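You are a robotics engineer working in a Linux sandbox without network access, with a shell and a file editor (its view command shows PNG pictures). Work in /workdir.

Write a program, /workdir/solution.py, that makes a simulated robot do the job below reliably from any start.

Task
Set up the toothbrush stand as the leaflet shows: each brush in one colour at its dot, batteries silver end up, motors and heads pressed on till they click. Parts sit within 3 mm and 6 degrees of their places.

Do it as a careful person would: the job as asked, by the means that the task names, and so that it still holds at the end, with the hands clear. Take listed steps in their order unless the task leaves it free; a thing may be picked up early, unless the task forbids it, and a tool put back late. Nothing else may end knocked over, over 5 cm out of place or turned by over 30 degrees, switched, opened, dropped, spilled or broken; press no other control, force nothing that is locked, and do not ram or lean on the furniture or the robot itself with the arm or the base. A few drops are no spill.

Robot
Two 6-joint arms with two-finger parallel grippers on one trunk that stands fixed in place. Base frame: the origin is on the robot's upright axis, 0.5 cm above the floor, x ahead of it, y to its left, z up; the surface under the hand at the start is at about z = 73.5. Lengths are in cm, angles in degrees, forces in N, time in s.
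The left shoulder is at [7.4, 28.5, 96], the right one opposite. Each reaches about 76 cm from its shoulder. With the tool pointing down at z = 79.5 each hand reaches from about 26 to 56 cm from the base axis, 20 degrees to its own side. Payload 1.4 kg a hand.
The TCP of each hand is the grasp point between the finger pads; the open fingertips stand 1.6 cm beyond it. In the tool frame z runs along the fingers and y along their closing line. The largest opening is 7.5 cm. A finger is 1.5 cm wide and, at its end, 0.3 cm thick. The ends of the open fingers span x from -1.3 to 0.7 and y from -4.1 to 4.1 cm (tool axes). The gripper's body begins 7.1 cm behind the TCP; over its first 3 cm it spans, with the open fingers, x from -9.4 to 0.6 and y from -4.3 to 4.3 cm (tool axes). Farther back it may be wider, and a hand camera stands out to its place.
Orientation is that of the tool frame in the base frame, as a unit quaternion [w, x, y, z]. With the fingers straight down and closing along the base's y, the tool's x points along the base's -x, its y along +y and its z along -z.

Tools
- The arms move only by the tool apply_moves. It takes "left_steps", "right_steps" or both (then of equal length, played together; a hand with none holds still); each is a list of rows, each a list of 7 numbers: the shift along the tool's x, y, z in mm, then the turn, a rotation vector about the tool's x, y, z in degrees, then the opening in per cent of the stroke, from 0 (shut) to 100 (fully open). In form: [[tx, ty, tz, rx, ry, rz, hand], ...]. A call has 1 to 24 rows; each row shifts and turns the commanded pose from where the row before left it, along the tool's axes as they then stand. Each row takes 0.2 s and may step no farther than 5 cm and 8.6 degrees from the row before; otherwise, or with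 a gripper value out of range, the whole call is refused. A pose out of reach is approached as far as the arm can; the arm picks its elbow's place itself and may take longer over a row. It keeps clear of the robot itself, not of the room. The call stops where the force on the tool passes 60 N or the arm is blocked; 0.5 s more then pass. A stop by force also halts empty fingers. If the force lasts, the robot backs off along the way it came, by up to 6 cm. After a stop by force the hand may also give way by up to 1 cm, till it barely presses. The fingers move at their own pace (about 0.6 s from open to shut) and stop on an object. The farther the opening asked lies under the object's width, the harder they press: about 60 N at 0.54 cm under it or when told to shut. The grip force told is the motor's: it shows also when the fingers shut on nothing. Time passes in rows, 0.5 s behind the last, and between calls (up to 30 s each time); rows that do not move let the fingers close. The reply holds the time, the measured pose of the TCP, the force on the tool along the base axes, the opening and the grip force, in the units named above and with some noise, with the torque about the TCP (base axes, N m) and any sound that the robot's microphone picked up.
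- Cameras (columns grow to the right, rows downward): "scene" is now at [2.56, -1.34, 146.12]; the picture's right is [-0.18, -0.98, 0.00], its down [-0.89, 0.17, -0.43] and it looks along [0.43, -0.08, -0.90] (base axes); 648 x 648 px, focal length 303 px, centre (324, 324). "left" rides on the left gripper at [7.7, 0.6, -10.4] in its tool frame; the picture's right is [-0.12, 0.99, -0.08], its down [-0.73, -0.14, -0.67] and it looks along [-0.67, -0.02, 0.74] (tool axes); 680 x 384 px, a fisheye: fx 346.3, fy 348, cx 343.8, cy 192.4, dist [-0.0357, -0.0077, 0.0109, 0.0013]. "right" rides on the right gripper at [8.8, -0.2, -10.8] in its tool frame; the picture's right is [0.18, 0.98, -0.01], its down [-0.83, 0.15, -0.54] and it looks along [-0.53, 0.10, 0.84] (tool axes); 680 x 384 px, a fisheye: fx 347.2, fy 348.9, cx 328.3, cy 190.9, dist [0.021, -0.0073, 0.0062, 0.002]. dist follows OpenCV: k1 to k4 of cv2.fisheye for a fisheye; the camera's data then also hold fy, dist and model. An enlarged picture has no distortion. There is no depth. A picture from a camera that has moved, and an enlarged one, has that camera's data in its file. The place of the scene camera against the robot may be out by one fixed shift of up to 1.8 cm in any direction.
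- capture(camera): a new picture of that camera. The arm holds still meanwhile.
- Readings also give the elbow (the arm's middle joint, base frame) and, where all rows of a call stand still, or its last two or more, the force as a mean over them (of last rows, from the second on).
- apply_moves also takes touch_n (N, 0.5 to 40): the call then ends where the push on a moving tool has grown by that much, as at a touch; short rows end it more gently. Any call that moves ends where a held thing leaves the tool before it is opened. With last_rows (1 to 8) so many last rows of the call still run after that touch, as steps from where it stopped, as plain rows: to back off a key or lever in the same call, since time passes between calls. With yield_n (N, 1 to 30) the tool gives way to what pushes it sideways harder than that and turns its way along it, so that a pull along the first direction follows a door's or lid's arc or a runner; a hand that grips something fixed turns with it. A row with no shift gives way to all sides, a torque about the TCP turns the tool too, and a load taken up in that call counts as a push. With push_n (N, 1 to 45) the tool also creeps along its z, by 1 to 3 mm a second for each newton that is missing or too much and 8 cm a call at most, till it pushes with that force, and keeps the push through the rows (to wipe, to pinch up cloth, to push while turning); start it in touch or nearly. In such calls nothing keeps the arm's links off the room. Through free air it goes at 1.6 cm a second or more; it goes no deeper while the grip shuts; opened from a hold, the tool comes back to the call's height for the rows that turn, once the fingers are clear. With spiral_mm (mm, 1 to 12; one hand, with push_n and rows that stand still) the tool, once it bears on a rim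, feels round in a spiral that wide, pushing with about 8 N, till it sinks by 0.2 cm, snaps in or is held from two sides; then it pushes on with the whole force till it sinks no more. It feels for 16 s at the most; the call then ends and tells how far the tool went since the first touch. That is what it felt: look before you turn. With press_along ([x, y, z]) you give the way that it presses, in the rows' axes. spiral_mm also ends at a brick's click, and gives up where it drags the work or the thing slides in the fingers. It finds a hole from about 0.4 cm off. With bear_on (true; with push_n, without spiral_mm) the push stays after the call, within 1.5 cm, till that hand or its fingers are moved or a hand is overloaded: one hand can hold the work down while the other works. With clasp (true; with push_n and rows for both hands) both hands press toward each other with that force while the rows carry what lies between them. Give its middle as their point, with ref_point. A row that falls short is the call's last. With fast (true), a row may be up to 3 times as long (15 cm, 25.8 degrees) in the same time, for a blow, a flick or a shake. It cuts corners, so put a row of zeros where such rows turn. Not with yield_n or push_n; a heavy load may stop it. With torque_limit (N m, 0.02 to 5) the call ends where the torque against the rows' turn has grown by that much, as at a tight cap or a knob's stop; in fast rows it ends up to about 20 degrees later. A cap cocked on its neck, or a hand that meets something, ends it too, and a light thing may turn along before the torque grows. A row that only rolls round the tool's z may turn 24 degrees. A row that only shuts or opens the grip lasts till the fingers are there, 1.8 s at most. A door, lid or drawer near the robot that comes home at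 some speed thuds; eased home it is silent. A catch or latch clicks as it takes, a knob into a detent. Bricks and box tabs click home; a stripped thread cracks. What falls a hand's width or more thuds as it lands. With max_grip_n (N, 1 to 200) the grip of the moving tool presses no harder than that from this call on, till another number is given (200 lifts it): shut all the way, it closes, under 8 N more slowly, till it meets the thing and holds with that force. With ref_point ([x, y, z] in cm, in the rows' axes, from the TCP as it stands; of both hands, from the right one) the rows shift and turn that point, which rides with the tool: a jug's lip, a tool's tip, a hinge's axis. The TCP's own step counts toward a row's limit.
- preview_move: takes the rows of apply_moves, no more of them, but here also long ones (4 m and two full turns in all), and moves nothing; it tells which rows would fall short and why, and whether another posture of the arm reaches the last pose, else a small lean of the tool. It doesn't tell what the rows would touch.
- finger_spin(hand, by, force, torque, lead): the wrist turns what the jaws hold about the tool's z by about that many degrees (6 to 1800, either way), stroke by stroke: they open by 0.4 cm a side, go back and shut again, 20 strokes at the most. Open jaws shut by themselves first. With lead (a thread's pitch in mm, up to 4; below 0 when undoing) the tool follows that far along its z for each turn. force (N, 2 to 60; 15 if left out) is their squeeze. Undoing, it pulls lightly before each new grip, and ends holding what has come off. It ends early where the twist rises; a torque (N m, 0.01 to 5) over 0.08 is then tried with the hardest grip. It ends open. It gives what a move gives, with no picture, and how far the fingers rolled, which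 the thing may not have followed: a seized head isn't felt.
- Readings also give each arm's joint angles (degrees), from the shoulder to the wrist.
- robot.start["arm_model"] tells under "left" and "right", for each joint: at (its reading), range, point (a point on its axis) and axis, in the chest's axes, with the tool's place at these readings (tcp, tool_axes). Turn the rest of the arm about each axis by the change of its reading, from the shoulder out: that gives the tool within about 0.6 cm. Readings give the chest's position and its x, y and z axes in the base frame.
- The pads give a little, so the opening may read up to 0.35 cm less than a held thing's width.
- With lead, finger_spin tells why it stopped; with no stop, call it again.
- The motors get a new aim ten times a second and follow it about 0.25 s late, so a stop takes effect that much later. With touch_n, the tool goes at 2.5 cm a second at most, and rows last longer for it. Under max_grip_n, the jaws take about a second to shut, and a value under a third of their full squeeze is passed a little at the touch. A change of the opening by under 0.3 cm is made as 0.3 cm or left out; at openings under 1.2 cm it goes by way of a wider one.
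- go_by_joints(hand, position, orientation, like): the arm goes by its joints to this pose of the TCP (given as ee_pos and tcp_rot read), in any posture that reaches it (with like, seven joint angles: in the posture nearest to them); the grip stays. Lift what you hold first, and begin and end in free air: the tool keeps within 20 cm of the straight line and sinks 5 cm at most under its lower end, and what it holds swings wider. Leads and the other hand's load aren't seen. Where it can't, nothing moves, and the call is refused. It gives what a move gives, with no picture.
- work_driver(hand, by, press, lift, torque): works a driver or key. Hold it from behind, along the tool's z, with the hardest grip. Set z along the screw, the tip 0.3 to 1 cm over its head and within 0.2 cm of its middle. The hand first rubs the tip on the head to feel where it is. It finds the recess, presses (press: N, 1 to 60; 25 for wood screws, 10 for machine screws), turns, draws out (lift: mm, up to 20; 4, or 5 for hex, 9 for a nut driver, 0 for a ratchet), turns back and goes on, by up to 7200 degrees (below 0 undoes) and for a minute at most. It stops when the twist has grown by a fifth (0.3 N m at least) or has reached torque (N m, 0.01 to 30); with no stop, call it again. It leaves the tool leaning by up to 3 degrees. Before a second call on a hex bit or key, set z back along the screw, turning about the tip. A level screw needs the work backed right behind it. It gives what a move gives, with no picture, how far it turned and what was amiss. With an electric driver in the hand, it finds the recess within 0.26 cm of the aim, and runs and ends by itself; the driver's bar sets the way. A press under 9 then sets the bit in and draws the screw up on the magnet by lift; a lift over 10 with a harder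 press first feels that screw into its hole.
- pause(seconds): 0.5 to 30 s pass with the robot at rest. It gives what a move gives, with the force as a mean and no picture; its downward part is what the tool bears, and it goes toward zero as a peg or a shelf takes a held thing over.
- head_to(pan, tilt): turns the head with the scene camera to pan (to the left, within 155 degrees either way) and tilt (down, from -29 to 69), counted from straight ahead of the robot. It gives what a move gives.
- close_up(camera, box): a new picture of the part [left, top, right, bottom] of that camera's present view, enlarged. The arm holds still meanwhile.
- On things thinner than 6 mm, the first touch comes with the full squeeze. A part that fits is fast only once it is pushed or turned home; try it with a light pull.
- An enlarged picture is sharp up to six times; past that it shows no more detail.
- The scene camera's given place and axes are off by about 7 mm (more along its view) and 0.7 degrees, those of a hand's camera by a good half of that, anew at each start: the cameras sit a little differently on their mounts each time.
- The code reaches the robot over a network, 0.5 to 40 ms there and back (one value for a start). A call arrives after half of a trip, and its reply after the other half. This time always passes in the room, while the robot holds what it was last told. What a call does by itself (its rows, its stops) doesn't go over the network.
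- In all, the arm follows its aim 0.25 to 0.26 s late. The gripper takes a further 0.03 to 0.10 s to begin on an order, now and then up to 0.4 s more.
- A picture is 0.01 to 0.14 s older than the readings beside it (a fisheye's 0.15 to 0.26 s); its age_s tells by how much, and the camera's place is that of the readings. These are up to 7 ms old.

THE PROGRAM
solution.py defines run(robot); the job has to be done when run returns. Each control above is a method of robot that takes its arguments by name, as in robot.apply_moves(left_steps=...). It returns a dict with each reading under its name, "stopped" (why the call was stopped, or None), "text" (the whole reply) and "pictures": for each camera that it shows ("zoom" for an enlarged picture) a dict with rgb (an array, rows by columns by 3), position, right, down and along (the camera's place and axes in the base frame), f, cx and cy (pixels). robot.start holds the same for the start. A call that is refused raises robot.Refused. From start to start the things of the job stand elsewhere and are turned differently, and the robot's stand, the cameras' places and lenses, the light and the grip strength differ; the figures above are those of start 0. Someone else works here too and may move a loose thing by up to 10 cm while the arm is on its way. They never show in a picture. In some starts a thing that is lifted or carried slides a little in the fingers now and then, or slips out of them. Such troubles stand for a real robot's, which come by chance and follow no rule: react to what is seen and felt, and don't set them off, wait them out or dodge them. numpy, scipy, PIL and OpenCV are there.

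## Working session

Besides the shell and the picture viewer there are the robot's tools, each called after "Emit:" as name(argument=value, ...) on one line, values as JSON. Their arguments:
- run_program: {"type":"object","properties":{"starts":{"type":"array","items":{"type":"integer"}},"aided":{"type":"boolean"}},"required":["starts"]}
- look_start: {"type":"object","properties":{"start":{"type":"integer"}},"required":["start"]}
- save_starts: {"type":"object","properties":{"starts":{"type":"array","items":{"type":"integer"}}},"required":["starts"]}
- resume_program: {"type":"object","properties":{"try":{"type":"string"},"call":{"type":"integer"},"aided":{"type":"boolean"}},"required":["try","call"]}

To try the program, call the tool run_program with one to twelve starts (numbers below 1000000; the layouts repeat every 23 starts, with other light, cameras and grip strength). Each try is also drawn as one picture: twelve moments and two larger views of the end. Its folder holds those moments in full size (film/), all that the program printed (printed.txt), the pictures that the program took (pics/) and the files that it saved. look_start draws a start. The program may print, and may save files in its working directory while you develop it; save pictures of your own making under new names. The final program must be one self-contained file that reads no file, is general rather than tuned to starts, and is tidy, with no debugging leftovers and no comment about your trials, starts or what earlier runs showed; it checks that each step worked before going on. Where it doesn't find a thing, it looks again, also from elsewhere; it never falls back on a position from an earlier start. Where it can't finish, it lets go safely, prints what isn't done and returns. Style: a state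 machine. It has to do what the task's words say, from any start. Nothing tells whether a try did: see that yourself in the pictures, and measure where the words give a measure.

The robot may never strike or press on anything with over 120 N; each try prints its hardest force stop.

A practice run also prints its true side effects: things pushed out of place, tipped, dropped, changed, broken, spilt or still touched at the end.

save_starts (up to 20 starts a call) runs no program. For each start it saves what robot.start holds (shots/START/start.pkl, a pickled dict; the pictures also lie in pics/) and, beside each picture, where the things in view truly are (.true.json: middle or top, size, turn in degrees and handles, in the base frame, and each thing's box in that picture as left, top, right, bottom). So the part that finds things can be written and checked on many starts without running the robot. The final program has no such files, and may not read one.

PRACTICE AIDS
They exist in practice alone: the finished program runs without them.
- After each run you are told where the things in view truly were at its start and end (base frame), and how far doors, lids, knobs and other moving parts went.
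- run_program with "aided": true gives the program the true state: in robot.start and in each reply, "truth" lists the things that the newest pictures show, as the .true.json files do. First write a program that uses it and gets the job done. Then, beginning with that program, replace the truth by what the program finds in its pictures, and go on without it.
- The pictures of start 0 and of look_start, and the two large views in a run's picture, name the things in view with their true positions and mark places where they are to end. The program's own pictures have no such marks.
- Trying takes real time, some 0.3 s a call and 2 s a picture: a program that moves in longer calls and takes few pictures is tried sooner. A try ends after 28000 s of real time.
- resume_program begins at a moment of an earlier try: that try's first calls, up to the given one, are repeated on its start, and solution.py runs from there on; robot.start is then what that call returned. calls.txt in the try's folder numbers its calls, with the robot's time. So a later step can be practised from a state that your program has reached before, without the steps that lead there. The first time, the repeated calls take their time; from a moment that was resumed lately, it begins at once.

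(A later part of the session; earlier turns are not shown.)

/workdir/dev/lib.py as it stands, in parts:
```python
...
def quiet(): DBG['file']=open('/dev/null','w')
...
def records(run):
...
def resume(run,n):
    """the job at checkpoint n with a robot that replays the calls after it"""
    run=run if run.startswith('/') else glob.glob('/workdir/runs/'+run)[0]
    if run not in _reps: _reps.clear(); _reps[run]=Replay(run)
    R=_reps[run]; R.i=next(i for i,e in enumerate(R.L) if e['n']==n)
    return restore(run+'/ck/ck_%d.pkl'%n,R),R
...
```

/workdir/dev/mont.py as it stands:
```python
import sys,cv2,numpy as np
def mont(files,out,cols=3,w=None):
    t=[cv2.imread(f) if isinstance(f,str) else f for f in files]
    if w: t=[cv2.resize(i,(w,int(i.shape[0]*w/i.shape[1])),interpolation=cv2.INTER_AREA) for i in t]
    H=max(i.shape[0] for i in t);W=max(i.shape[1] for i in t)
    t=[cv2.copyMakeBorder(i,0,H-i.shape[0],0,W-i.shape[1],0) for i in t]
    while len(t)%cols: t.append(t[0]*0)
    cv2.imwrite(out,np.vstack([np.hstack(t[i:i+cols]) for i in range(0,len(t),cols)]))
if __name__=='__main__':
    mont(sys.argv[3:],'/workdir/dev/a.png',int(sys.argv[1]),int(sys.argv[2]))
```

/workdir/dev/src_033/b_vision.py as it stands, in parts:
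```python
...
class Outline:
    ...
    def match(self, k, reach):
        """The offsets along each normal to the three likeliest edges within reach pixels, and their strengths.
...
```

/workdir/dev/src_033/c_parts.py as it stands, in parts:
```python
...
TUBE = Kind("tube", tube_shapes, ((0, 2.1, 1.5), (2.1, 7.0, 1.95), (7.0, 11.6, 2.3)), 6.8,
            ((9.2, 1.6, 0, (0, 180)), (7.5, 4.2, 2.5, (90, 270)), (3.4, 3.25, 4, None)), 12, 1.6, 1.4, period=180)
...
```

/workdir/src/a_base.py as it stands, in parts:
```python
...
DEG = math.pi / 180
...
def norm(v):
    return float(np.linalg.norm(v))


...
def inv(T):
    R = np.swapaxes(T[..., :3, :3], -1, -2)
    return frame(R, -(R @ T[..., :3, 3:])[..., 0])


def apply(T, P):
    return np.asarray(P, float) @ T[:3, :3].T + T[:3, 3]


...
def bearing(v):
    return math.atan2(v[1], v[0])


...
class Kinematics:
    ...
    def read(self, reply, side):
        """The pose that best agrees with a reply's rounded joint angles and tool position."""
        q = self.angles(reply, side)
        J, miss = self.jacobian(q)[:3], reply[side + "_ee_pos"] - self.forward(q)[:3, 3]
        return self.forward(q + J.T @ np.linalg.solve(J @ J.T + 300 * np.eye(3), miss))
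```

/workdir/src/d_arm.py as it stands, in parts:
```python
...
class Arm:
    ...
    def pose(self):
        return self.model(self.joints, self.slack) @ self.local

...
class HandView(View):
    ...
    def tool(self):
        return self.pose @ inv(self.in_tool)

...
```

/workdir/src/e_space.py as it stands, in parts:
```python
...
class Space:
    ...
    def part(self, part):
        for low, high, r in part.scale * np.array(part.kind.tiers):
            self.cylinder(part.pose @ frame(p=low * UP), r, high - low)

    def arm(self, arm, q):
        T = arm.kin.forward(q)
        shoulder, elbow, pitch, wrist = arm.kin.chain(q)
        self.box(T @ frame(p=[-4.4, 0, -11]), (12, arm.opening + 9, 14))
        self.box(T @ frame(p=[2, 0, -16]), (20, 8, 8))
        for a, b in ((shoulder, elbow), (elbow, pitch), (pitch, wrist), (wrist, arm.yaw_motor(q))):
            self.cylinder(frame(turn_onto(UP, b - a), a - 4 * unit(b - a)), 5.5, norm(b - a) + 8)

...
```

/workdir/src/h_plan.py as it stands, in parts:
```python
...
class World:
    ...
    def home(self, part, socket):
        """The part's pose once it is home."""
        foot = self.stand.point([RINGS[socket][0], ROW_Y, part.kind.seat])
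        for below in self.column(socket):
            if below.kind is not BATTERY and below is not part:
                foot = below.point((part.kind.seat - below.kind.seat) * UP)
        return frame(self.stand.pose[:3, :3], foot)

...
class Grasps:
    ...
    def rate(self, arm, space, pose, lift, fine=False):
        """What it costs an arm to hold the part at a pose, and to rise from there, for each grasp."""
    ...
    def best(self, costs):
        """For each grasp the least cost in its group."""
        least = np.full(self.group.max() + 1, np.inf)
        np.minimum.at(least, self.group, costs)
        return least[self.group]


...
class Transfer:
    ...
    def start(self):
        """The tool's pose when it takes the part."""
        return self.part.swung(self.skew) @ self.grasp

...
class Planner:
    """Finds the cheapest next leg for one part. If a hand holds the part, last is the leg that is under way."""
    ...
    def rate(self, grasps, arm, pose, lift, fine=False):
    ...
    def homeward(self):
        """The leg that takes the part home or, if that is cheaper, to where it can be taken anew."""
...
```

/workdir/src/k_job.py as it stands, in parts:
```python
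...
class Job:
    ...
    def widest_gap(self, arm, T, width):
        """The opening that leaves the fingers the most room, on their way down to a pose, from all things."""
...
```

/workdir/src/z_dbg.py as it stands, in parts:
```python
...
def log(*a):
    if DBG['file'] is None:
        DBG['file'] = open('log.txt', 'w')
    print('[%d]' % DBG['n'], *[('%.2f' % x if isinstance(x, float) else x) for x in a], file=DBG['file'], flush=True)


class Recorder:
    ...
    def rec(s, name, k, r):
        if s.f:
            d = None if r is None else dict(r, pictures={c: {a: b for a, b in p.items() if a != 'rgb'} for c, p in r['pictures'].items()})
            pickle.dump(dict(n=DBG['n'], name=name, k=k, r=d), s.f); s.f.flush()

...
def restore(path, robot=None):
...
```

View /workdir/dev/a.png

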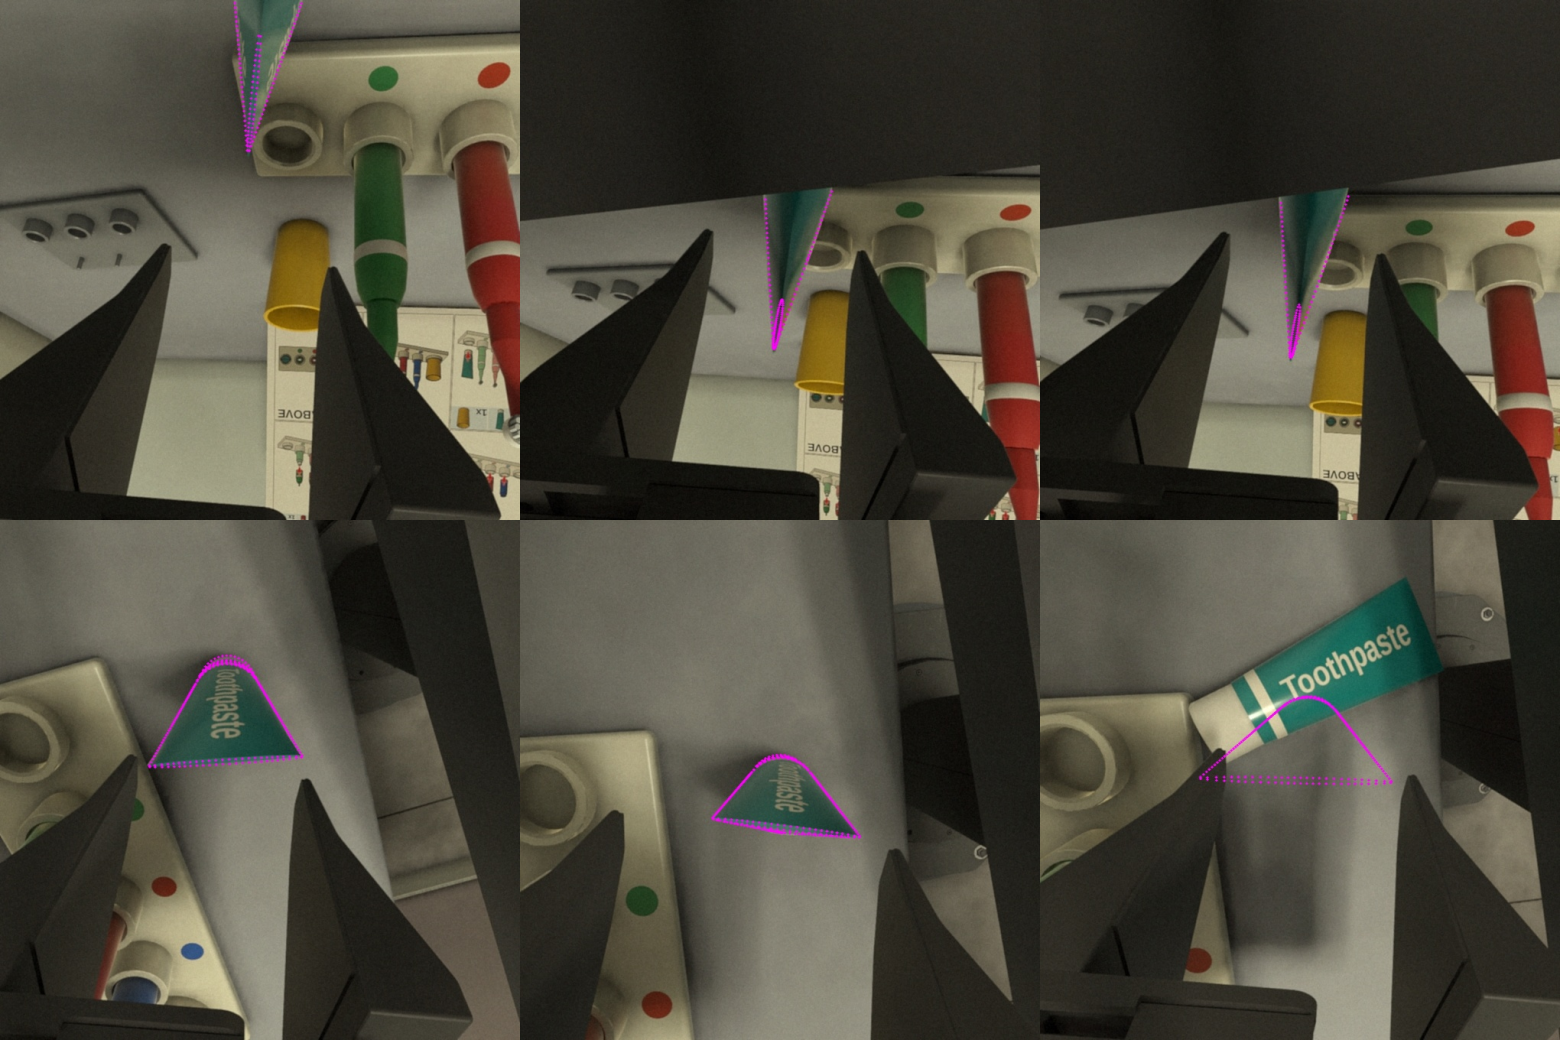

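```bash
cd /workdir && cat src/d_arm.py; cat dev/y.py; sed -n 850,859p runs/036_start1007/calls.txt | cut -c1-200; ls runs/036_start1007/ck | grep -E 'ck_8[3-6]'
```

```text
# -------------------------------------------------------------------- arms

FULL_OPENING = 7.5
CLICKS = {"click", "snap"}
REST = (26, 32, 97, -80, 15)    # x, y, z, course and lean of the left hand; the right one mirrors it
STIFFNESS = np.array([80, 80, 80, 12, 10, 10]) * 100.0    # N cm per radian
FRICTION = np.array([0.55, 1.0, 0.7, 0.6, 0.75, 0.65]) * DEG
# The errors of an arm, six to a row: joint offsets, sag, play, the tool's seat, the arm's footing.
ERROR_MEAN = np.ravel([[0, 0.28, -0.18, 0.5, 0, 0], [0.03, 0.08, 0.27, 0.56, 0.09, 0.07],
                       [-0.18, -0.06, -0.02, -0.06, -0.09, -0.06], [0.1, 0, 0, 0, 0, 0], [0, 0, 0, 0, -1, 0]])
ERROR_SIZE = np.ravel([[0.4, 0.3, 0.45, 2.2, 2.0, 2.5], [0.03, 0.1, 0.15, 0.3, 0.07, 0.06],
                       [0.03] * 6, [0.06, 0.06, 0.08, 0.2, 0.2, 0.2], [0.45, 0.35, 0.2, 0.35, 0.35, 0.05]])


class Trouble(Exception):
    """A step didn't go as it should."""


class Arm:
    """One arm with its gripper and camera. Poses are true ones unless they are called read or aimed."""

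    def __init__(self, robot, side):
        self.robot, self.side, self.reply = robot, side, robot.start
        self.outward = 1 if side == "left" else -1
        self.kin = Kinematics(robot.start["arm_model"][side], np.array(robot.start["chest position"]))
        self.ends = self.kin.low.copy(), self.kin.high.copy()
        self.reading = self.aim = self.kin.read(robot.start, side)
        self.lens = robot.start["pictures"][side]
        self.mount = inv(self.reading) @ camera_pose(self.lens)
        self.mount_fix = np.eye(4)
        self.set_errors(ERROR_MEAN)
        self.lag = np.array([-FRICTION, FRICTION])
        self.breakaway = np.full((2, 6), 1.2 * DEG)
        self.slack = np.zeros(6)
        self.gap = FULL_OPENING
        self.held = self.hold = self.other = None
        self.heard, self.adrift = set(), True
        self.rest = self.side_posture(*REST)

    def side_posture(self, x, y, z, course, lean):
        return self.kin.inverse(frame(leaning(self.outward * course * DEG, lean * DEG), [x, self.outward * y, z]))[0]

    # The motors' readings against the truth.

    def error_terms(self, q, slack):
        """What each joint error adds to each joint, for read joints (..., 6) and the way that they last turned."""
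        shoulder, elbow, pitch, wrist = self.kin.chain(q)
        hand = (self.kin.forward(q) @ [-4.4, 0, -9, 1])[..., :3]
        plane = about(2, q[..., 0]) @ about(1, q[..., 1:4].sum(-1))
        masses = [((shoulder + elbow) / 2, 1.3), ((elbow + pitch) / 2, 1.0), ((pitch + 3 * wrist) / 4, 0.85), (hand, 0.7)]
        terms = np.zeros(q.shape + (18,))
        terms[..., :6] = np.eye(6)
        for i, at in enumerate((shoulder, elbow, pitch, wrist)):
            moment = sum(0.098 * m * np.cross(UP, p - at) for p, m in masses[i:])
            terms[..., i + 1, 6 + i] = (moment * plane[..., 0 if i == 3 else 1]).sum(-1)
        terms[..., 3, 10], terms[..., 4, 11] = np.tanh(terms[..., 3, 8] / 0.08), np.tanh(terms[..., 4, 9] / 0.08)
        terms[..., 12:] = np.eye(6) * slack
        return terms * DEG

    def model(self, q, slack):
        return self.footing @ self.kin.forward(q + self.error_terms(q, slack) @ self.errors[:18]) @ self.seat

    def joints_for(self, T):
        """The joints that are read when the tool truly is at T."""
        true = q = self.kin.inverse(inv(self.footing) @ T @ inv(self.seat @ self.local))[0]
        for _ in range(3):
            q = true - self.error_terms(q, self.slack) @ self.errors[:18]
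        return q

    def set_errors(self, errors):
        self.errors, self.local = errors, np.eye(4)
        self.seat = frame(rot(errors[21:24] * DEG), errors[18:21])
        self.footing = frame(rot(errors[27:] * DEG), self.kin.base + errors[24:27]) @ frame(p=-self.kin.base)
        offset = self.error_terms(self.joints, 0.0) @ errors[:18]
        self.kin.low, self.kin.high = self.ends[0] + np.maximum(offset, 0), self.ends[1] + np.minimum(offset, 0)

    def relocate(self, pose):
        """Takes a pose that was seen as the tool's true one, and reckons on from there."""
        self.local = inv(self.model(self.joints, self.slack)) @ pose
        if self.held:
            self.held.pose = pose @ self.hold

    @property
    def joints(self):
        return self.kin.inverse(self.reading)[0]

    @property
    def strain(self):
        return self.kin.inverse(self.aim)[0] - self.joints

    @property
    def pose(self):
        return self.model(self.joints, self.slack) @ self.local

    @property
    def posture(self):
        return self.kin.inverse(self.pose)[0]

    @property
    def opening(self):
        return self.reply[self.side + "_opening"]

    @property
    def heard_click(self):
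        return bool(self.heard & CLICKS)

    @property
    def force(self):
        return np.array(self.reply.get(self.side + "_mean force", self.reply[self.side + "_wrist_force"]))

    # Moves.

    def note(self, reply):
        """Takes in a move's reply. Where the robot cut the move short, its aim is no longer the one that was sent."""
        self.reply, self.reading = reply, self.kin.read(reply, self.side)
        self.heard.update(re.findall(r"\w+", " ".join(re.findall(r"^heard:(.*)", reply["text"], re.M))))
        if self.held:
            self.held.pose = self.pose @ self.hold
        if reply["stopped"]:
            for arm in (self, self.other):
                arm.reading = arm.aim = arm.kin.read(reply, arm.side)
                arm.adrift = True
            raise Trouble(reply["stopped"])
        pressed = -self.kin.jacobian(self.joints)[:3].T @ self.force / STIFFNESS * (self.force[2] > 8)
        pressed = np.clip(self.strain, np.minimum(pressed, 0), np.maximum(pressed, 0))
        astray = (np.abs(self.strain - pressed) > np.radians([5, 6, 7, 7, 7, 7]) + 0.006 * max(self.force[2], 0)).any()
        if "out of reach" in reply["text"] or astray:
            log('astray', self.strain / DEG, pressed / DEG, self.force)  #DBG
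            self.aim, self.adrift = self.kin.forward(self.joints + pressed), True
            raise Trouble("the arm fell short")

    def play(self, aims, still=2, **options):
        """Aims the motors at each set of joints in turn, a row apiece, and then rests for some rows."""
        rows, aim, hand = [], self.aim, 100 * self.gap / FULL_OPENING
        for q in aims:
            goal = self.kin.forward(np.clip(q, self.ends[0] + [0, 0, 2 * DEG, 0, 0, 0], self.ends[1]))
            d = difference(goal, aim)
            for left in range(max(1, math.ceil(max(norm(d[:3]) / 4.9, norm(d[3:]) / (8.5 * DEG)))), 0, -1):
                step = inv(aim) @ between(aim, goal, 1 / left)
                rows.append([*(step[:3, 3] * 10), *(rotvec(step[:3, :3]) / DEG), hand])
                aim = aim @ step
            aim = goal
        rows += [[0, 0, 0, 0, 0, 0, hand]] * still
        for i in range(0, len(rows), 24):
            for row in np.array(rows[i:i + 24]):
                self.aim = self.aim @ frame(rot(row[3:6] * DEG), row[:3] / 10)
            steps = {self.side + "_steps": np.array(rows[i:i + 24], float).tolist()}
            self.note(self.robot.apply_moves(**steps, **options))

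    def give(self, q, point):
        """How far the aim has to run ahead of each joint, for each newton that a point of the tool presses down with."""
        return -self.kin.jacobian(q, point)[2] / STIFFNESS

    def lead(self, way):
        """How far the aim has to run ahead of joints that turn this way, to overcome their friction."""
        return np.where(way > 0, self.lag[1], self.lag[0])

    def learn_lag(self, travel):
        """Takes the lag of the joints that have just come far enough to show it."""
        for j in np.flatnonzero(np.abs(travel) > 1.2 * DEG):
            lag = self.lag[int(travel[j] > 0)]
            lag[j] += 0.4 * (np.clip(self.strain[j], *sorted(np.sign(travel[j]) * FRICTION[j] * np.array([-0.3, 2.2]))) - lag[j])

    def follow(self, postures, pace=1.0, still=2, **options):
        """Goes through true postures, easing in and out, with the aim running ahead of the friction."""
        bends = np.vstack([self.joints, self.joints_for(self.kin.forward(np.array(postures)))])
        path = np.vstack([np.linspace(a, b, 8) for a, b in zip(bends, bends[1:])])
        T = self.kin.forward(path)
        shift = np.linalg.norm(np.diff(T[:, :3, 3], axis=0), axis=1)
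        turn = np.linalg.norm(np.diff(T[:, :3, :3], axis=0), axis=(1, 2)) / math.sqrt(2)
        effort = np.r_[0, np.cumsum(np.maximum(shift / 3.5, turn / (7 * DEG)) / pace + 1e-9)]
        count = math.ceil(effort[-1] + 2.4)
        speed = np.minimum(np.minimum(np.arange(1, count + 1) / 2.5, np.arange(count, 0, -1) / 4.5), 1)
        ticks = np.r_[0, np.cumsum(speed)] / speed.sum() * effort[-1]
        q = np.stack([np.interp(ticks, effort, path[:, j]) for j in range(6)], 1)
        q[1:] = self.kin.bent(q[1:], (7 + 9 * pace ** 2) * DEG)
        aims, ahead, run = [], self.strain, np.zeros(6)
        for before, after in zip(q, q[1:]):
            step = after - before
            run = np.where(step * run < 0, step, run + step)
            ahead = np.where(np.abs(run) > 0.08 * DEG, self.lead(run), ahead)
            aims.append(after + ahead)
        self.slack = np.where(np.abs(run) > 0.3 * DEG, np.sign(run), self.slack)
        self.play(aims, still, **options)
        if still > 2:
            self.learn_lag(run)

    def line(self, T, pace=1.0, still=2, **options):
        start = self.pose
        count = math.ceil(norm(T[:3, 3] - start[:3, 3]) / 1.5 + 1e-6)
        poses = np.array([between(start, T, (i + 1) / count) for i in range(count)])
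        self.follow(self.kin.inverse(poses)[0], pace, still, **options)

    def pulse(self, steps):
        """Turns joints by small steps. A joint that is eased along sticks and jumps; a short pulse moves it finely."""
        start, ways = self.joints, ((steps > 0).astype(int), range(6))
        rest = start + self.lag.mean(0)
        kick = np.sign(steps) * (self.breakaway[ways] + np.minimum(np.abs(steps), 0.6 * DEG))
        self.play([rest + steps + kick, rest + steps], 0)
        got = self.joints - start
        short = np.clip(np.sign(steps) * (steps - got), -0.3 * DEG, 0.3 * DEG)
        self.breakaway[ways] = np.clip(self.breakaway[ways] + 0.8 * short, 0.3 * DEG, 2.8 * DEG)
        self.slack = np.where(np.abs(got) > 0.15 * DEG, np.sign(got), self.slack)
        if not steps[2] and 0.25 * DEG < abs(got[2]):       # the elbow has crept, so its aim is off centre
            self.lag[:, 2] -= np.sign(got[2]) * 0.25 * DEG

    def landing(self, point, target):
        """For a point of the tool that a turn of the shoulder takes to the target's height: that turn,
        by how much the point then misses the target, and how each joint moves its landing place."""
        at = apply(self.pose, point)
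        J = self.kin.jacobian(self.posture, at)[:3]
        turn = (target[2] - at[2]) / J[2, 1]
        return turn, (at + turn * J[:, 1] - target)[:2], J[:2] - np.outer(J[:2, 1], J[2] / J[2, 1])

    def poise(self, point, target, within):
        """Trims the arm until the shoulder alone would take a point of the tool onto the target."""
        for attempt in range(8):
            _, miss, effect = self.landing(point, target)
            if norm(miss) < within and (attempt or np.abs(self.strain - self.lag.mean(0)).max() < 0.5 * DEG):
                break
            used, steps = [3 if norm(effect[:, 3]) > 8 else 2, 4], np.zeros(6)
            steps[used] = np.clip(np.linalg.lstsq(effect[:, used], -miss, rcond=0.05)[0], -1.2 * DEG, 1.2 * DEG)
            self.pulse(steps * (np.abs(steps) * np.linalg.norm(effect, axis=0) > 0.5 * within))
        log('poise', attempt, used if attempt else '', self.landing(point, target)[1], apply(self.pose, point)[2] - target[2], 'fold', (self.joints[2] - self.kin.bend) / DEG)  #DBG

    def dip(self, point, target, within=0.2):
        """Takes a point of the tool to the target's height by the shoulder alone, which makes for a true arc.
        Tells whether it got there."""
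        def short():
            return abs(apply(self.pose, point)[2] - target[2])

        for _ in range(4):
            if short() < within:
                break
            turn, shoulder = np.clip(self.landing(point, target)[0], -6 * DEG, 6 * DEG), np.eye(6)[1]
            lead = max(self.lead(turn)[1], self.strain[1], key=lambda ahead: ahead * turn)
            start, before = self.joints, short()
            rest = start + np.where(shoulder, lead, self.lag.mean(0))
            self.slack = np.where(shoulder, np.sign(turn), self.slack)
            self.play([rest + s * turn * shoulder for s in np.linspace(0, 1, 2 + int(abs(turn) / (0.5 * DEG)))], 1)
            log('dipped', apply(self.pose, point) - target, self.strain[1] / DEG, (self.joints - start)[1:4] / DEG)  #DBG
            if abs(self.joints[1] - start[1]) > 0.25 * DEG and abs(short() - before) < 0.05:
                break   # the point bears on something, and the wrist gives way
        return short() < within

    def grip(self, gap, squeeze=None):
        """Opens or shuts the fingers to a gap in cm."""
        self.gap = float(np.clip(gap, 0, FULL_OPENING))
        q = self.joints  #DBG
        self.play([], 2, **({} if squeeze is None else {"max_grip_n": squeeze}))
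        if np.abs(self.joints - q).max() > 0.1 * DEG: log('creep', gap, (self.joints - q) / DEG, self.strain / DEG)  #DBG

    def anchor(self):
        """Gives the robot the aim outright, so that the rows from here on start from a known pose."""
        if self.kin.angles(self.reply, self.side)[2] < self.kin.bend:   # the elbow has gone over to the wrong side
            self.aim = self.kin.forward(self.kin.bent(self.joints, 26 * DEG))
        x, y, z, w = Rotation.from_matrix(self.aim[:3, :3]).as_quat().tolist()
        try:
            self.note(self.robot.go_by_joints(hand=self.side, position=self.aim[:3, 3].tolist(), orientation=[w, x, y, z],
                                              like=self.kin.as_read(self.kin.inverse(self.aim)[0])))
            self.adrift = False
        except self.robot.Refused:
            log('anchor refused')  #DBG
            self.adrift = True

    # Pictures.

    def look(self, point=None, size=None):
        """The camera's whole view, or an enlarged one that spans size (cm) around the point that matters."""
        if size is None:
            picture = self.robot.capture(camera=self.side)["pictures"][self.side]
            self.reading = camera_pose(picture) @ inv(self.mount)
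        else:
            whole = View(self.lens, self.pose @ self.mount_fix @ self.mount)
            half = int(np.clip(size / 2 / whole.pixel_size(point), 56, whole.size.min() / 2))
            u, v = np.clip(whole.project(point), half, whole.size - half).astype(int).tolist()
            box = [u - half, v - half, u + half, v + half]
            picture = self.robot.close_up(camera=self.side, box=box)["pictures"]["zoom"]
        snap(self, picture)  #DBG
        return HandView(picture, self, point)

    def body(self, pose=None):
        """The arm as a camera sees it."""
        pose = self.pose if pose is None else pose
        q = self.kin.inverse(pose)[0]
        shoulder, elbow, pitch, wrist = self.kin.chain(q)
        ends = [(self.kin.base - 5 * UP, shoulder, 6), (shoulder, elbow, 5), (elbow, pitch, 5),
                (pitch, apply(pose, [-4.4, 0, -12]), 4), (wrist, self.yaw_motor(q), 4.2)]
        links = [rod(apply(inv(pose), a), apply(inv(pose), b), r) for a, b, r in ends]
        return Body(finger_shapes(self.opening) + palm_shapes(self.opening) + links, pose)

    def yaw_motor(self, q):
        return self.kin.chain(q)[3] - 6.0 * (about(2, q[..., 0]) @ about(1, q[..., 1:4].sum(-1)))[..., 0]

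    def balls(self, q, opening, load=None):
        """Centres (n, m, 3) and radii (m) of balls that fill the arm in true postures q, with a load's points."""
        hand = np.vstack([hand_balls(opening), np.r_[self.mount[:3, 3] + [0.5, 0, -0.9], 2.1]])
        if load is not None:
            hand = np.vstack([hand, np.c_[load, np.zeros(len(load))]])
        shoulder, elbow, pitch, _ = self.kin.chain(q)
        links = [self.yaw_motor(q), (shoulder + 2 * elbow) / 3] + [elbow + s * (pitch - elbow) for s in np.linspace(0, 1, 5)]
        centres = np.concatenate([apply_each(self.kin.forward(q), hand[:, :3]), np.stack(links, 1)], 1)
        return centres, np.r_[hand[:, 3], np.full(len(links), 4.3)]


class HandView(View):
    """A picture from a hand, with the state of the arm that took it."""

    def __init__(self, picture, arm, focus=None):
        self.arm, self.joints, self.slack, self.own, self.focus = arm, arm.joints, arm.slack, arm.body(), focus
        self.mount = inv(arm.reading) @ camera_pose(picture)
        super().__init__(picture, arm.pose @ self.in_tool)
        self.robot = [*TRUNK, arm.other.body()]
        self.error = 0.04      # how well (cm) it is placed against the spot on the stand that it looks at
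        self.n = DBG['n']  #DBG

    @property
    def in_tool(self):
        return self.arm.mount_fix @ self.mount

    @property
    def tool(self):
        return self.pose @ inv(self.in_tool)

    @property
    def screens(self):
        self.own.pose = self.tool
        return [self.own, *self.robot]

    def remodel(self):
        self.pose = self.arm.model(self.joints, self.slack) @ self.in_tool
RESUME='/workdir/runs/034_start132/ck/ck_728.pkl'
STOP=lambda job: job.state.name=='CHECK' or job.troubles>1
850 1209.4 s close_up
851 1218.0 s apply_moves
852 1218.7 s go_by_joints
853 1218.8 s close_up
854 1222.4 s apply_moves
855 1223.4 s apply_moves
856 1224.3 s apply_moves
857 1225.9 s apply_moves
858 1225.9 s close_up
859 1227.7 s apply_moves
ck_831.pkl
ck_843.pkl
ck_847.pkl
ck_850.pkl
ck_853.pkl
ck_858.pkl
ck_86.pkl
ck_861.pkl
ck_869.pkl
```

```bash
cd /workdir && cat dev/lib.py; cat dev/t66.py; cat src/z_dbg.py | sed -n 60,129p
```

```text
import pickle,json,glob,sys,time,os
for _f in sorted(glob.glob('/workdir/src/*.py')): exec(compile(open(_f).read(),_f,'exec'))
sys.path.insert(0,'/workdir/dev')
from mont import mont
DBG['file']=sys.stdout
def quiet(): DBG['file']=open('/dev/null','w')
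def draw(view,bodies,others=(),z=1,col=(0,255,255),sp=5):
    im=cv2.resize(view.rgb[:,:,::-1],None,fx=z,fy=z,interpolation=cv2.INTER_CUBIC).copy()
    for b in bodies:
        o=Outline(view,b,[x for x in (*bodies,*others) if x is not b],sp)
        for u in view.project(o.P): cv2.circle(im,tuple(int(x) for x in np.round(((u+.5)*z-.5)*16)),12,col,-1,cv2.LINE_AA,4)
    return im
def records(run):
    out=[]
    with open(run+'/rec.pkl','rb') as f:
        while True:
            try: out.append(pickle.load(f))
            except EOFError: break
    fs=sorted((f for f in glob.glob(run+'/pics/*.png') if not os.path.basename(f).startswith('000_')),key=lambda f:int(os.path.basename(f).split('_')[0]))
    es=[e for e in out[1:] if e['r'] and e['r']['pictures']]
    for e,f in zip(es,fs[len(fs)-len(es):]): e['file']=f
    return out
class End(BaseException): pass
class Replay:
    class Refused(Exception): pass
    def __init__(s,run):
        s.replay=True; s.run=run; s.L=records(run); s.i=0; s.start=s.full(s.L[0])
    def full(s,e):
        r=dict(e['r']); r['pictures']={c:dict(p,rgb=cv2.imread(e.get('file') or '%s/pics/000_%s.png'%(s.run,c))[:,:,::-1].copy()) for c,p in r['pictures'].items()}; return r
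    def __getattr__(s,name):
        def call(**k):
            s.i+=1
            if s.i>=len(s.L) or s.L[s.i]['name']!=name: raise End(s.i,name)
            if s.L[s.i]['r'] is None: raise s.Refused()
            return s.full(s.L[s.i])
        return call
def truth(start):
    T={}
    for c in('scene','left','right'):
        for t in json.load(open(f'/workdir/shots/{start if os.path.exists(f"/workdir/shots/{start}") else start%23}/pics/000_{c}.true.json'))['things']:
            if 'centre' in t: T[t['name']+(str([round(c) for c in t['centre'][:2]]) if t['name']=='battery' else '')]=t
    return T
def shape_ba(items,build,par,names,iters=3,reach=2,prior=None):
    """items: (view, body, others, info); frees each body's pose and the named parameters"""
    for it in range(iters):
        base=build(par); pert=[build({**par,n:par[n]+1e-5}) for n in names]
        H=np.eye(len(names))*4.0; g=np.zeros(len(names)); keep=[]; res=[]
        for v,b,oth,info in items:
            b.shapes=base
            o=Outline(v,b,oth,4.0,1.3)
            if len(o.P)<10: continue
            step=4.0*v.pixel_size(b.point(b.shapes[0].middle))
            off,pw=o.match(1,reach); pk=range(len(off)),(pw**2/(1+(off/(.4*reach))**2)**1.5).argmax(1); off,pw=off[pk],pw[pk]; G=o.gradient(); P0=b.edges(v.eye,step)[0]
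            cols=[]
            for s in pert:
                P1=Body(s,b.pose,b.scale).edges(v.eye,step)[0]
                cols.append(((P1-P0)[o.index]*G).sum(1)/1e-5 if P1.shape==P0.shape and np.abs(P1-P0).max()<1e-3 else None)
            if any(c is None for c in cols): continue
            A=np.array(cols).T; J=np.c_[G,np.cross(o.P-b.pose[:3,3],G)]
            w=pw/(1+(off/(0.4*reach))**2)**1.5
            Hi=np.linalg.inv((J.T*w)@J+info); C=(A.T*w)@J
            H+=(A.T*w)@A-C@Hi@C.T; g+=(A.T*w)@off-C@Hi@((J.T*w)@off)
            keep.append((b,Hi,J,w,off,A)); res.append(off[pw>.3])
        d=np.linalg.solve(H,g)
        for n,x in zip(names,d): par[n]+=x
        for b,Hi,J,w,off,A in keep: b.pose=nudged(b.pose,Hi@((J.T*w)@(off-A@d)))
    sd=np.sqrt(np.diag(np.linalg.inv(H)))
    print(len(keep),'med res %.2f'%np.median(np.abs(np.concatenate(res))),' '.join('%s=%.3f(%.3f)'%(n,par[n],s) for n,s in zip(names,sd)))
    base=build(par)
    for v,b,_,_ in items: b.shapes=base
View.open=None
def true_parts(start):
    out=[]
    for n,t in truth(start).items():
        for k in (HANDLE,BATTERY,MOTOR,HEAD,TUBE,BEAKER):
            if k.name in t['name']:
                c='black' if k is BATTERY else t['name'].split()[0]
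                out.append((k,c,np.array(t['centre']),t['yaw'],t['tilt']))
    return out
View.dark=None
_recs={}
def at(run,n):
    """the job at the picture call n, and the view of that call"""
    run=run if run.startswith('/') else glob.glob('/workdir/runs/'+run)[0]
    if run not in _recs: _recs[run]={e['n']:e for e in records(run)}
    job=restore(run+'/ck/v_%d.pkl'%n); e=_recs[run][n]
    arm=job.arms[e['k']['camera']=='right']
    pic=dict(list(e['r']['pictures'].values())[0],rgb=cv2.imread(e['file'])[:,:,::-1].copy())
    v=HandView(pic,arm); v.n=n
    if job.leg: v.focus=job.leg.part.middle
    return job,v
def show(*a): pass
def tile(ims,cols,w):
    ims=[cv2.resize(i,(w,w*i.shape[0]//i.shape[1]),interpolation=cv2.INTER_AREA) for i in ims]; h=max(i.shape[0] for i in ims)
    ims=[np.pad(i,((0,h-i.shape[0]),(0,0),(0,0))) for i in ims]; ims+=[ims[0]*0]*(-len(ims)%cols)
    cv2.imwrite('/workdir/dev/a.png',np.vstack([np.hstack(ims[i:i+cols]) for i in range(0,len(ims),cols)]))
U=np.repeat([1,DEG],3)
def moves(run,job,side):
    """(n, aim joints, read joints, reply) for each move of an arm"""
    arm=job.arms[side=='right']; aim=arm.aim; out=[]
    for e in records(run):
        if not e['r']: continue
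        if e['name']=='go_by_joints' and e['k']['hand']==side:
            w,x,y,z=e['k']['orientation']; aim=frame(Rotation.from_quat([x,y,z,w]).as_matrix(),e['k']['position'])
        elif e['name']=='apply_moves' and side+'_steps' in e['k']:
            for r in e['k'][side+'_steps']: aim=aim@frame(rot(np.radians(r[3:6])),np.array(r[:3])/10)
        else: continue
        out.append((e['n'],arm.kin.inverse(aim)[0],arm.kin.inverse(read_pose(e['r'],side))[0],e['r']))
    return out
def read_pose(reply, side):
    w, x, y, z = reply[side + "_tcp_rot"]
    return frame(Rotation.from_quat([x, y, z, w]).as_matrix(), reply[side + "_ee_pos"])
def history(run,pat=''):
    last={}
    for e in records(run if run.startswith('/') else glob.glob('/workdir/runs/'+run)[0]):
        for t in (e['r'] or {}).get('truth') or []:
            if 'centre' not in t or pat not in t['name']: continue
            v=np.r_[t['centre'],t['tilt']/20,t['yaw']/20 if t['name'].endswith(('stand','head','tube')) else 0]
            if not any(np.abs(v-o).max()<.15 for o in last.setdefault(t['name'],[])[-(6 if t['name']=='battery' else 1):]):
                last[t['name']].append(v); print(e['n'],t['name'],t['centre'],t['yaw'],t['tilt'],t['foot_top_z'])

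def true_at(run,n,name):
    run=run if run.startswith('/') else glob.glob('/workdir/runs/'+run)[0]
    if run not in _recs: _recs[run]={e['n']:e for e in records(run)}
    return [t for t in _recs[run][n]['r']['truth'] if re.search(name,t['name']) and 'centre' in t]
import re
_reps={}
def resume(run,n):
    """the job at checkpoint n with a robot that replays the calls after it"""
    run=run if run.startswith('/') else glob.glob('/workdir/runs/'+run)[0]
    if run not in _reps: _reps.clear(); _reps[run]=Replay(run)
    R=_reps[run]; R.i=next(i for i,e in enumerate(R.L) if e['n']==n)
    return restore(run+'/ck/ck_%d.pkl'%n,R),R
def true_near(R,name):
    for e in R.L[R.i::-1]:
        for t in (e['r'] or {}).get('truth') or []:
            if t['name'].endswith(name) and 'centre' in t: return t
exec(open('/workdir/dev/lib.py').read())
run,a,b,pat=sys.argv[1],int(sys.argv[2]),int(sys.argv[3]),sys.argv[4]
for e in records(glob.glob('/workdir/runs/'+run)[0]):
    if a<=e['n']<=b and e['r']:
        s='left' if 'left_steps' in e['k'] else 'right'
        r=e['r']
        print(e['n'],e['name'][:5],r.get(s+'_ee_pos'),r.get(s+'_opening'),r.get(s+'_wrist_force'),' | '.join('%s %s y%s t%s'%(t['name'].replace(' brush',''),t['centre'],t['yaw'],t['tilt']) for t in e['r'].get('truth') or [] if re.search(pat,t['name']) and 'centre' in t))
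def checkpoint(job, last=False):
    import os
    os.makedirs('ck', exist_ok=True)
    name = 'job.pkl' if last else 'ck/ck_%d.pkl' % DBG['n']
    if last or not os.path.exists(name):
        with open(name, 'wb') as f:
            p = JobPickler(f, 4); p.light = not last; p.dump(job)


def restore(path, robot=None):
    with open(path, 'rb') as f:
        u = JobUnpickler(f); u.robot = robot
        job = u.load()
    w = job.world
    if w and not isinstance(w.leaflet, list): w.leaflet = [] if w.leaflet is None else [Body([Hull(corners(0.004, 1, LEAFLET_SLANT), "white")], w.leaflet @ frame(about(1, LEAFLET_LEAN)), 45)]
    if w and not isinstance(w.walls, Walls):
        w.walls = job.swept_walls(bearing(w.leaflet[0].pose[:3, 0]) + np.radians([-14, 0, 14]) if w.leaflet else np.arange(-45, 46, 15) * DEG)
        for s in w.leaflet: w.walls.widen(s.point(corners(0, 1, LEAFLET_SLANT)), FAR)
        if len(w.marks): w.walls.widen(np.c_[w.marks, w.marks[:, 0]], HAND_ROOM)
    return job


RESUME = None
STOP = None


def show(views, bodies, others):
    for view in views: show1(view, bodies, others)


def show1(view, bodies, others):
    import os
    os.makedirs('ov', exist_ok=True)
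    im = view.__dict__.get('drawn')
    if im is None: im = view.rgb[:, :, ::-1].copy()
    for b in bodies:
        o = Outline(view, b, [x for x in (*bodies, *others) if x is not b], 7)
        for u in view.project(o.P): cv2.circle(im, tuple(int(x) for x in np.round(u * 16)), 18, (255, 0, 255) if len(bodies) == 1 else (0, 255, 255), -1, cv2.LINE_AA, 4)
    view.drawn = im
    cv2.imwrite('ov/%d.jpg' % view.__dict__.get('n', DBG['n']), im)


def snap(arm, picture):
    d = norm((arm.reading @ arm.mount)[:3, 3] - picture['position'])
    if d > 0.04: log('moved before picture', d)
    job = DBG.get('job')
    if job and job.world and not job.views:
        with open('ck/v_%d.pkl' % DBG['n'], 'wb') as f:
            p = JobPickler(f, 4); p.light = True; p.dump(job)


def trace(job):
    DBG['job'] = job
    t = max(a.reply['time_s'] for a in job.arms)
    if job.world and not job.views: checkpoint(job)
    if STOP and STOP(job): raise Halt()


class Halt(BaseException): pass


def debug_run(robot):
    import traceback
    robot = Recorder(robot)
    job = restore(RESUME, robot) if RESUME else Job(robot)
    if RESUME: DBG['n'] = int(RESUME.split('ck_')[1].split('.')[0])
    try: job.run()
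    except Halt: log('HALT')
    except Exception: log(traceback.format_exc()); print(traceback.format_exc()[-400:])
```

```bash
cd /workdir && cat > dev/t90.py <<'E'
exec(open('/workdir/dev/lib.py').read())
quiet()
job,R=resume('036_start1007',853); leg=job.leg; arm=leg.arm; part=leg.part
print('gap',job.widest_gap(arm,leg.start,leg.span),'opening',arm.opening,'width',leg.width,'part',part.middle,bearing(part.pose[:3,0])/DEG, part.scale)
print('grip',apply(leg.grasp,leg.pinch),'start',leg.start)
for e in R.L[R.i:R.i+6]:
    r=e['r']
    if 'right_ee_pos' in r:
        arm.reading=arm.kin.read(r,'right'); P=inv(arm.pose)@part.pose
        print(e['n'],r['right_opening'],len(e['k'].get('right_steps',[])),[apply(P,part.scale*np.array([s*2.33,0,11.6])) for s in (-1,1)], re.findall('heard.*',r['text']))
E
python3 dev/t90.py
```

```text
gap 6.091125997004042 opening 6.5 width 4.091125997004041 part [22.68 -7.96 79.27] 157.78175035193962 0.9740776183342954
grip [0.   0.   7.31] start [[-0.36 -0.93 -0.12 22.77]
 [-0.87  0.38 -0.33 -7.66]
 [ 0.35 -0.01 -0.94 81.99]
 [ 0.    0.    0.    1.  ]]
854 6.12 12 [array([ 1.1 , -2.32, -2.09]), array([ 1.1 ,  2.22, -2.07])] []
855 6.12 2 [array([ 1.38, -2.1 , -2.1 ]), array([ 1.4 ,  2.44, -2.11])] []
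856 6.12 2 [array([ 1.31, -2.13, -2.11]), array([ 1.32,  2.41, -2.09])] []
857 6.12 5 [array([ 1.31, -2.24, -2.46]), array([ 1.32,  2.3 , -2.43])] []
```

```bash
cd /workdir && cp -r src dev/src_036 && cat > dev/t91.py <<'E'
exec(open('/workdir/dev/lib.py').read())
quiet()
for spec in sys.argv[1:]:
    run,n=spec.split(':'); job=restore(glob.glob('/workdir/runs/'+run)[0]+'/ck/ck_%s.pkl'%n); w=job.world
    part=[p for p in w.parts if p.kind is TUBE][0]
    print(spec,part.middle,bearing(part.pose[:3,0])/DEG,'stand',w.stand.pose[:3,3],bearing(w.stand.pose[:3,0])/DEG)
    pl=Planner(w,part,job.arms,job.leg); g=pl.first
    for arm in job.arms:
        put=g.best(pl.rate(g,arm,w.home(part,4),3.9,True)); take=pl.takes[arm]
        for wd in np.unique(g.width):
            m=g.width==wd; i=np.flatnonzero(m)[(take+put)[m].argmin()]
            print('  ',arm.side,'%.1f'%wd,'take %.2f put %.2f both %.2f'%(take[m].min(),put[m].min(),(take+put)[m].min()), 'g %.0f'%(np.arctan2(inv(g.tool[i])[0,2],-inv(g.tool[i])[2,2])/-DEG), g.pinch[i])
    leg=pl.homeward(); print('  ->',leg and (leg.arm.side,round(leg.cost,2),leg.width,leg.socket,leg.goal[:3,3]))
E
python3 dev/t91.py 036_start1001:845 036_start1003:882 034_start81:792 036_start1007:826 036_start1007:850
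```

```text
036_start1001:845 [55.9  44.13 79.16] -177.6290913202709 stand [35.54 21.01 73.33] -66.99506332058374
   left 1.6 take 0.79 put 2.76 both inf g -135 [-0.4  0.   0.3]
   left 3.2 take 4.55 put 0.62 both 5.66 g -5 [-0.3  0.   0.7]
   left 4.1 take 4.09 put 1.97 both 8.14 g -15 [-0.1  0.   1.1]
   right 1.6 take inf put 1.10 both inf g -135 [-0.4  0.   0.3]
   right 3.2 take inf put 0.60 both inf g -135 [-0.4  0.   0.3]
   right 4.1 take inf put 1.29 both inf g -135 [-0.4  0.   0.3]
  -> ('left', np.float64(5.66), np.float64(3.163189783872182), 4, array([40.35, 10.21, 74.89]))
036_start1003:882 [50.88 17.48 80.27] -7.363584191319031 stand [40.1  16.19 74.68] -95.94430137550387
   left 1.5 take inf put 3.31 both inf g -135 [-0.4  0.   0.3]
   left 3.1 take 4.48 put 0.81 both 5.86 g 5 [-0.3  0.   0.7]
   left 4.0 take 3.13 put 1.48 both 12.43 g 65 [-0.1  0.   1.1]
   right 1.5 take inf put 0.55 both inf g -135 [-0.4  0.   0.3]
   right 3.1 take 6.28 put 0.55 both inf g -135 [-0.4  0.   0.3]
   right 4.0 take 5.00 put 1.91 both 7.74 g 70 [-0.1  0.   1.1]
  -> ('left', np.float64(5.86), np.float64(3.125453913743884), 4, array([39.09,  4.55, 76.22]))
034_start81:792 [55.84 44.16 78.87] 2.382083966697585 stand [35.54 20.98 73.27] -67.06315748507159
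   left 1.6 take 0.78 put 2.73 both inf g -135 [-0.4  0.   0.3]
   left 3.2 take 4.86 put 0.62 both 5.97 g -10 [-0.3  0.   0.7]
   left 4.1 take 3.99 put 1.97 both 8.09 g -15 [-0.1  0.   1.1]
   right 1.6 take inf put 1.10 both inf g -135 [-0.4  0.   0.3]
   right 3.2 take inf put 0.58 both inf g -135 [-0.4  0.   0.3]
   right 4.1 take inf put 1.28 both inf g -135 [-0.4  0.   0.3]
  -> ('left', np.float64(5.97), np.float64(3.1634537190892407), 4, array([40.34, 10.17, 74.83]))
036_start1007:826 [22.74 -7.96 79.56] 155.01006772691744 stand [35.07  1.23 73.91] -101.09568999367889
   left 1.6 take 0.64 put 11.28 both 12.43 g 5 [-0.1  0.   1.1]
   left 3.2 take 5.15 put 1.98 both 7.49 g 5 [-0.4  0.   0.3]
   left 4.1 take 3.65 put 3.33 both inf g -135 [-0.4  0.   0.3]
   right 1.6 take 0.89 put 0.55 both 6.26 g 30 [-0.1  0.   1.1]
   right 3.2 take 4.32 put 0.64 both 7.57 g 45 [-0.1  0.   1.1]
   right 4.1 take 3.09 put 1.91 both 7.32 g -15 [-0.1  0.   1.1]
  -> ('right', np.float64(6.26), np.float64(1.5585241893348727), 4, array([ 33.  , -10.42,  75.47]))
036_start1007:850 [22.5  -7.89 79.61] 157.5230422548215 stand [35.07  1.23 73.91] -101.09568999367889
   left 1.6 take 2.96 put 11.28 both 14.36 g 5 [-0.1  0.   1.1]
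   left 3.2 take 5.57 put 1.98 both 8.46 g 5 [-0.3  0.   0.7]
   left 4.1 take 3.88 put 3.37 both inf g -135 [-0.4  0.   0.3]
   right 1.6 take 1.38 put 0.55 both 9.13 g 30 [-0.1  0.   1.1]
   right 3.2 take 4.74 put 0.64 both 7.27 g -10 [-0.1  0.   1.1]
   right 4.1 take 3.26 put 1.93 both 6.95 g -20 [-0.1  0.   1.1]
  -> ('right', np.float64(6.95), np.float64(4.091125997004041), 4, array([ 33.  , -10.42,  75.47]))
```

```bash
cd /workdir && cp solution.py dev/solution_036.py && cat > solution.py <<'E'
import pickle
def run(robot):
    L=[]
    with open('/workdir/runs/036_start1007/rec.pkl','rb') as f:
        while True:
            try: L.append(pickle.load(f))
            except EOFError: break
    rows=[e for e in L if e['n']==854][0]['k']['right_steps']
    def tell(r):
        print(r.get('right_ee_pos'),[(t['centre'],t['yaw'],t['tilt']) for t in r['truth'] if 'tube' in t['name'] and 'centre' in t])
    tell(robot.start)
    for i in range(0,len(rows)-2):
        tell(robot.apply_moves(right_steps=rows[i:i+1]))
        if i in (2,3,4,5): robot.capture(camera='right')
    raise SystemExit
E
grep -h "closed" runs/03[0-6]*/log.txt | awk '$4>3.9 && $4<4.4' | head -20
```

```text
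[1058] closed 3.75 4.09 8.10
[783] closed 3.82 4.11 8.50
```

Emit:
resume_program(try="036_start1007", call=853, aided=true)

```text
start 1007: the program ran to its end; ended at 1227 s after 14 calls; force stops 0; side effects: the hand isn't clear of brushes red motor; picture: runs/037_start1007/film.png
truly, at the start (base frame, cm): toothbrush stand middle [36.2, 1.5, 75.7], turned -101.0 degrees; blue brush handle middle [53.0, 31.4, 77.2], turned -139.0 degrees; battery middle [59.5, -28.7, 76.2], turned 65.0 degrees; red brush handle middle [40.7, 30.3, 77.2], turned 42.0 degrees; battery middle [30.0, -27.2, 76.2], turned -176.0 degrees; green brush handle middle [52.0, 19.8, 77.2], turned 90.0 degrees; battery middle [62.9, -31.1, 76.2], turned -139.0 degrees; yellow rinsing beaker middle [47.6, -13.0, 77.9], turned -4.0 degrees; teal toothpaste tube middle [23.9, -7.9, 79.4], turned -24.0 degrees; blue brush motor middle [47.2, 37.9, 75.0], turned 131.0 degrees; blue brush head middle [45.5, -35.6, 77.6], turned -97.0 degrees; red brush motor middle [57.5, 11.3, 75.0], turned -143.0 degrees; red brush head middle [44.1, -26.7, 77.6], turned -93.0 degrees; green brush motor middle [43.2, 22.0, 75.0], turned 178.0 degrees; green brush head middle [46.9, -32.9, 77.6], turned -82.0 degrees; spares holder middle [43.9, -31.5, 74.8], turned -92.0 degrees
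truly, at the end (base frame, cm): toothbrush stand middle [36.2, 1.5, 75.7], turned -101.0 degrees; battery middle [37.3, 5.7, 81.0], turned 55.0 degrees; red brush handle middle [36.2, 0.3, 78.8], turned 41.0 degrees; battery middle [35.1, -5.2, 81.0], turned 177.0 degrees; green brush handle middle [35.1, -5.2, 78.8], turned 79.0 degrees; battery middle [36.3, 0.3, 81.0], turned -92.0 degrees; yellow rinsing beaker middle [47.6, -13.0, 77.9], turned -4.0 degrees; teal toothpaste tube middle [22.4, -14.4, 74.6], turned -35.0 degrees; blue brush motor middle [37.3, 5.7, 84.9], turned 80.0 degrees; blue brush head middle [37.2, 5.8, 89.9], turned -101.0 degrees; red brush motor middle [36.2, 0.3, 84.9], turned -105.0 degrees; red brush head middle [36.1, 0.3, 89.9], turned -101.0 degrees; green brush motor middle [35.1, -5.2, 84.9], turned 34.0 degrees; green brush head middle [35.0, -5.2, 89.9], turned -102.0 degrees; spares holder middle [43.9, -31.5, 74.8], turned -92.0 degrees
[24.21, -6.36, 88.9] [([23.9, -7.9, 79.4], -22.0, 0)]
[24.34, -6.35, 88.44] [([23.9, -7.9, 79.4], -22.0, 0)]
[24.29, -6.34, 87.66] [([23.9, -7.9, 79.4], -22.0, 0)]
[24.18, -6.47, 86.48] [([23.9, -7.9, 79.4], -22.0, 0)]
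[24.01, -6.41, 86.14] [([23.8, -8.0, 79.4], -22.0, 1)]
[22.96, -6.75, 85.39] [([23.9, -8.4, 79.5], -21.0, 14)]
[23.15, -6.19, 83.55] [([25.4, -9.4, 79.5], -22.0, 12)]
[23.04, -6.22, 82.89] [([25.3, -9.6, 79.5], -22.0, 15)]
[23.08, -6.15, 82.43] [([25.3, -9.7, 79.5], -22.0, 16)]
[23.11, -6.09, 82.18] [([25.2, -9.8, 79.5], -22.0, 18)]
[23.08, -6.17, 82.1] [([22.4, -14.4, 74.6], -35.0, 100)]
```

```bash
cd /workdir && cp dev/solution_036.py solution.py && cat > dev/t92.py <<'E'
exec(open('/workdir/dev/lib.py').read())
quiet()
from collections import Counter
N=Counter(); errs=[]
for run in sorted(r for p in sys.argv[1:] for r in glob.glob('/workdir/runs/'+p)):
    if not os.path.exists(run+'/rec.pkl'): continue
    L={e['n']:e for e in records(run)}
    lines=open(run+'/log.txt').read().split('\n')
    for i,l in enumerate(lines):
        m=re.match(r'\[(\d+)\] == GRASP',l)
        if not m: continue
        n=int(m[1])
        try: job=restore(run+'/ck/ck_%d.pkl'%n)
        except Exception as e: continue
        leg=job.leg; part=leg.part; arm=leg.arm
        if n+1 not in L or not L[n+1]['r']: continue
        def tr(k):
            ts=[t for t in L[k]['r'].get('truth') or [] if 'centre' in t and part.kind.name in t['name']]
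            ts=[t for t in ts if norm(np.array(t['centre'])-part.middle)<3]
            return min(ts,key=lambda t:norm(np.array(t['centre'])-part.middle)) if ts else None
        r=L[n+1]['r']; arm.reading=arm.kin.read(r,arm.side); margin=(r[arm.side+'_opening']-leg.span)/2
        off=apply(arm.pose,leg.pinch)-apply(leg.start,leg.pinch); side=off@leg.start[:3,1]
        errs.append((abs(side),margin)); N[part.kind.name,margin<1.3]+=1
        a,b=tr(n),tr(n+1)
        if a and b and (norm(np.array(a['centre'])-b['centre'])>.22 or abs(a['tilt']-b['tilt'])>2):
            print(run[-13:],n,part,part.state,'margin %.2f side %.2f'%(margin,side),np.array(b['centre'])-a['centre'],a['tilt'],b['tilt'])
print(sorted(N.items())); e=np.array(errs); print(np.percentile(e[:,0],[50,90,99,100]),(e[:,0]>e[:,1]-.15).sum(),len(e))
E
python3 dev/t92.py '029*' '03[0-6]*' | cut -c1-200 | tail -40
```

```text
/031_start322 975 tube loose margin 0.40 side 0.54 [0.1 0.2 0. ] 0 3
/031_start391 993 tube loose margin 0.59 side 0.20 [0.2 0.3 0. ] 0 0
[(('battery', np.False_), 105), (('battery', np.True_), 23), (('beaker', np.True_), 42), (('handle', np.False_), 110), (('handle', np.True_), 11), (('head', np.False_), 111), (('head', np.True_), 19),
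[0.08 0.23 0.5  1.  ] 5 799
```

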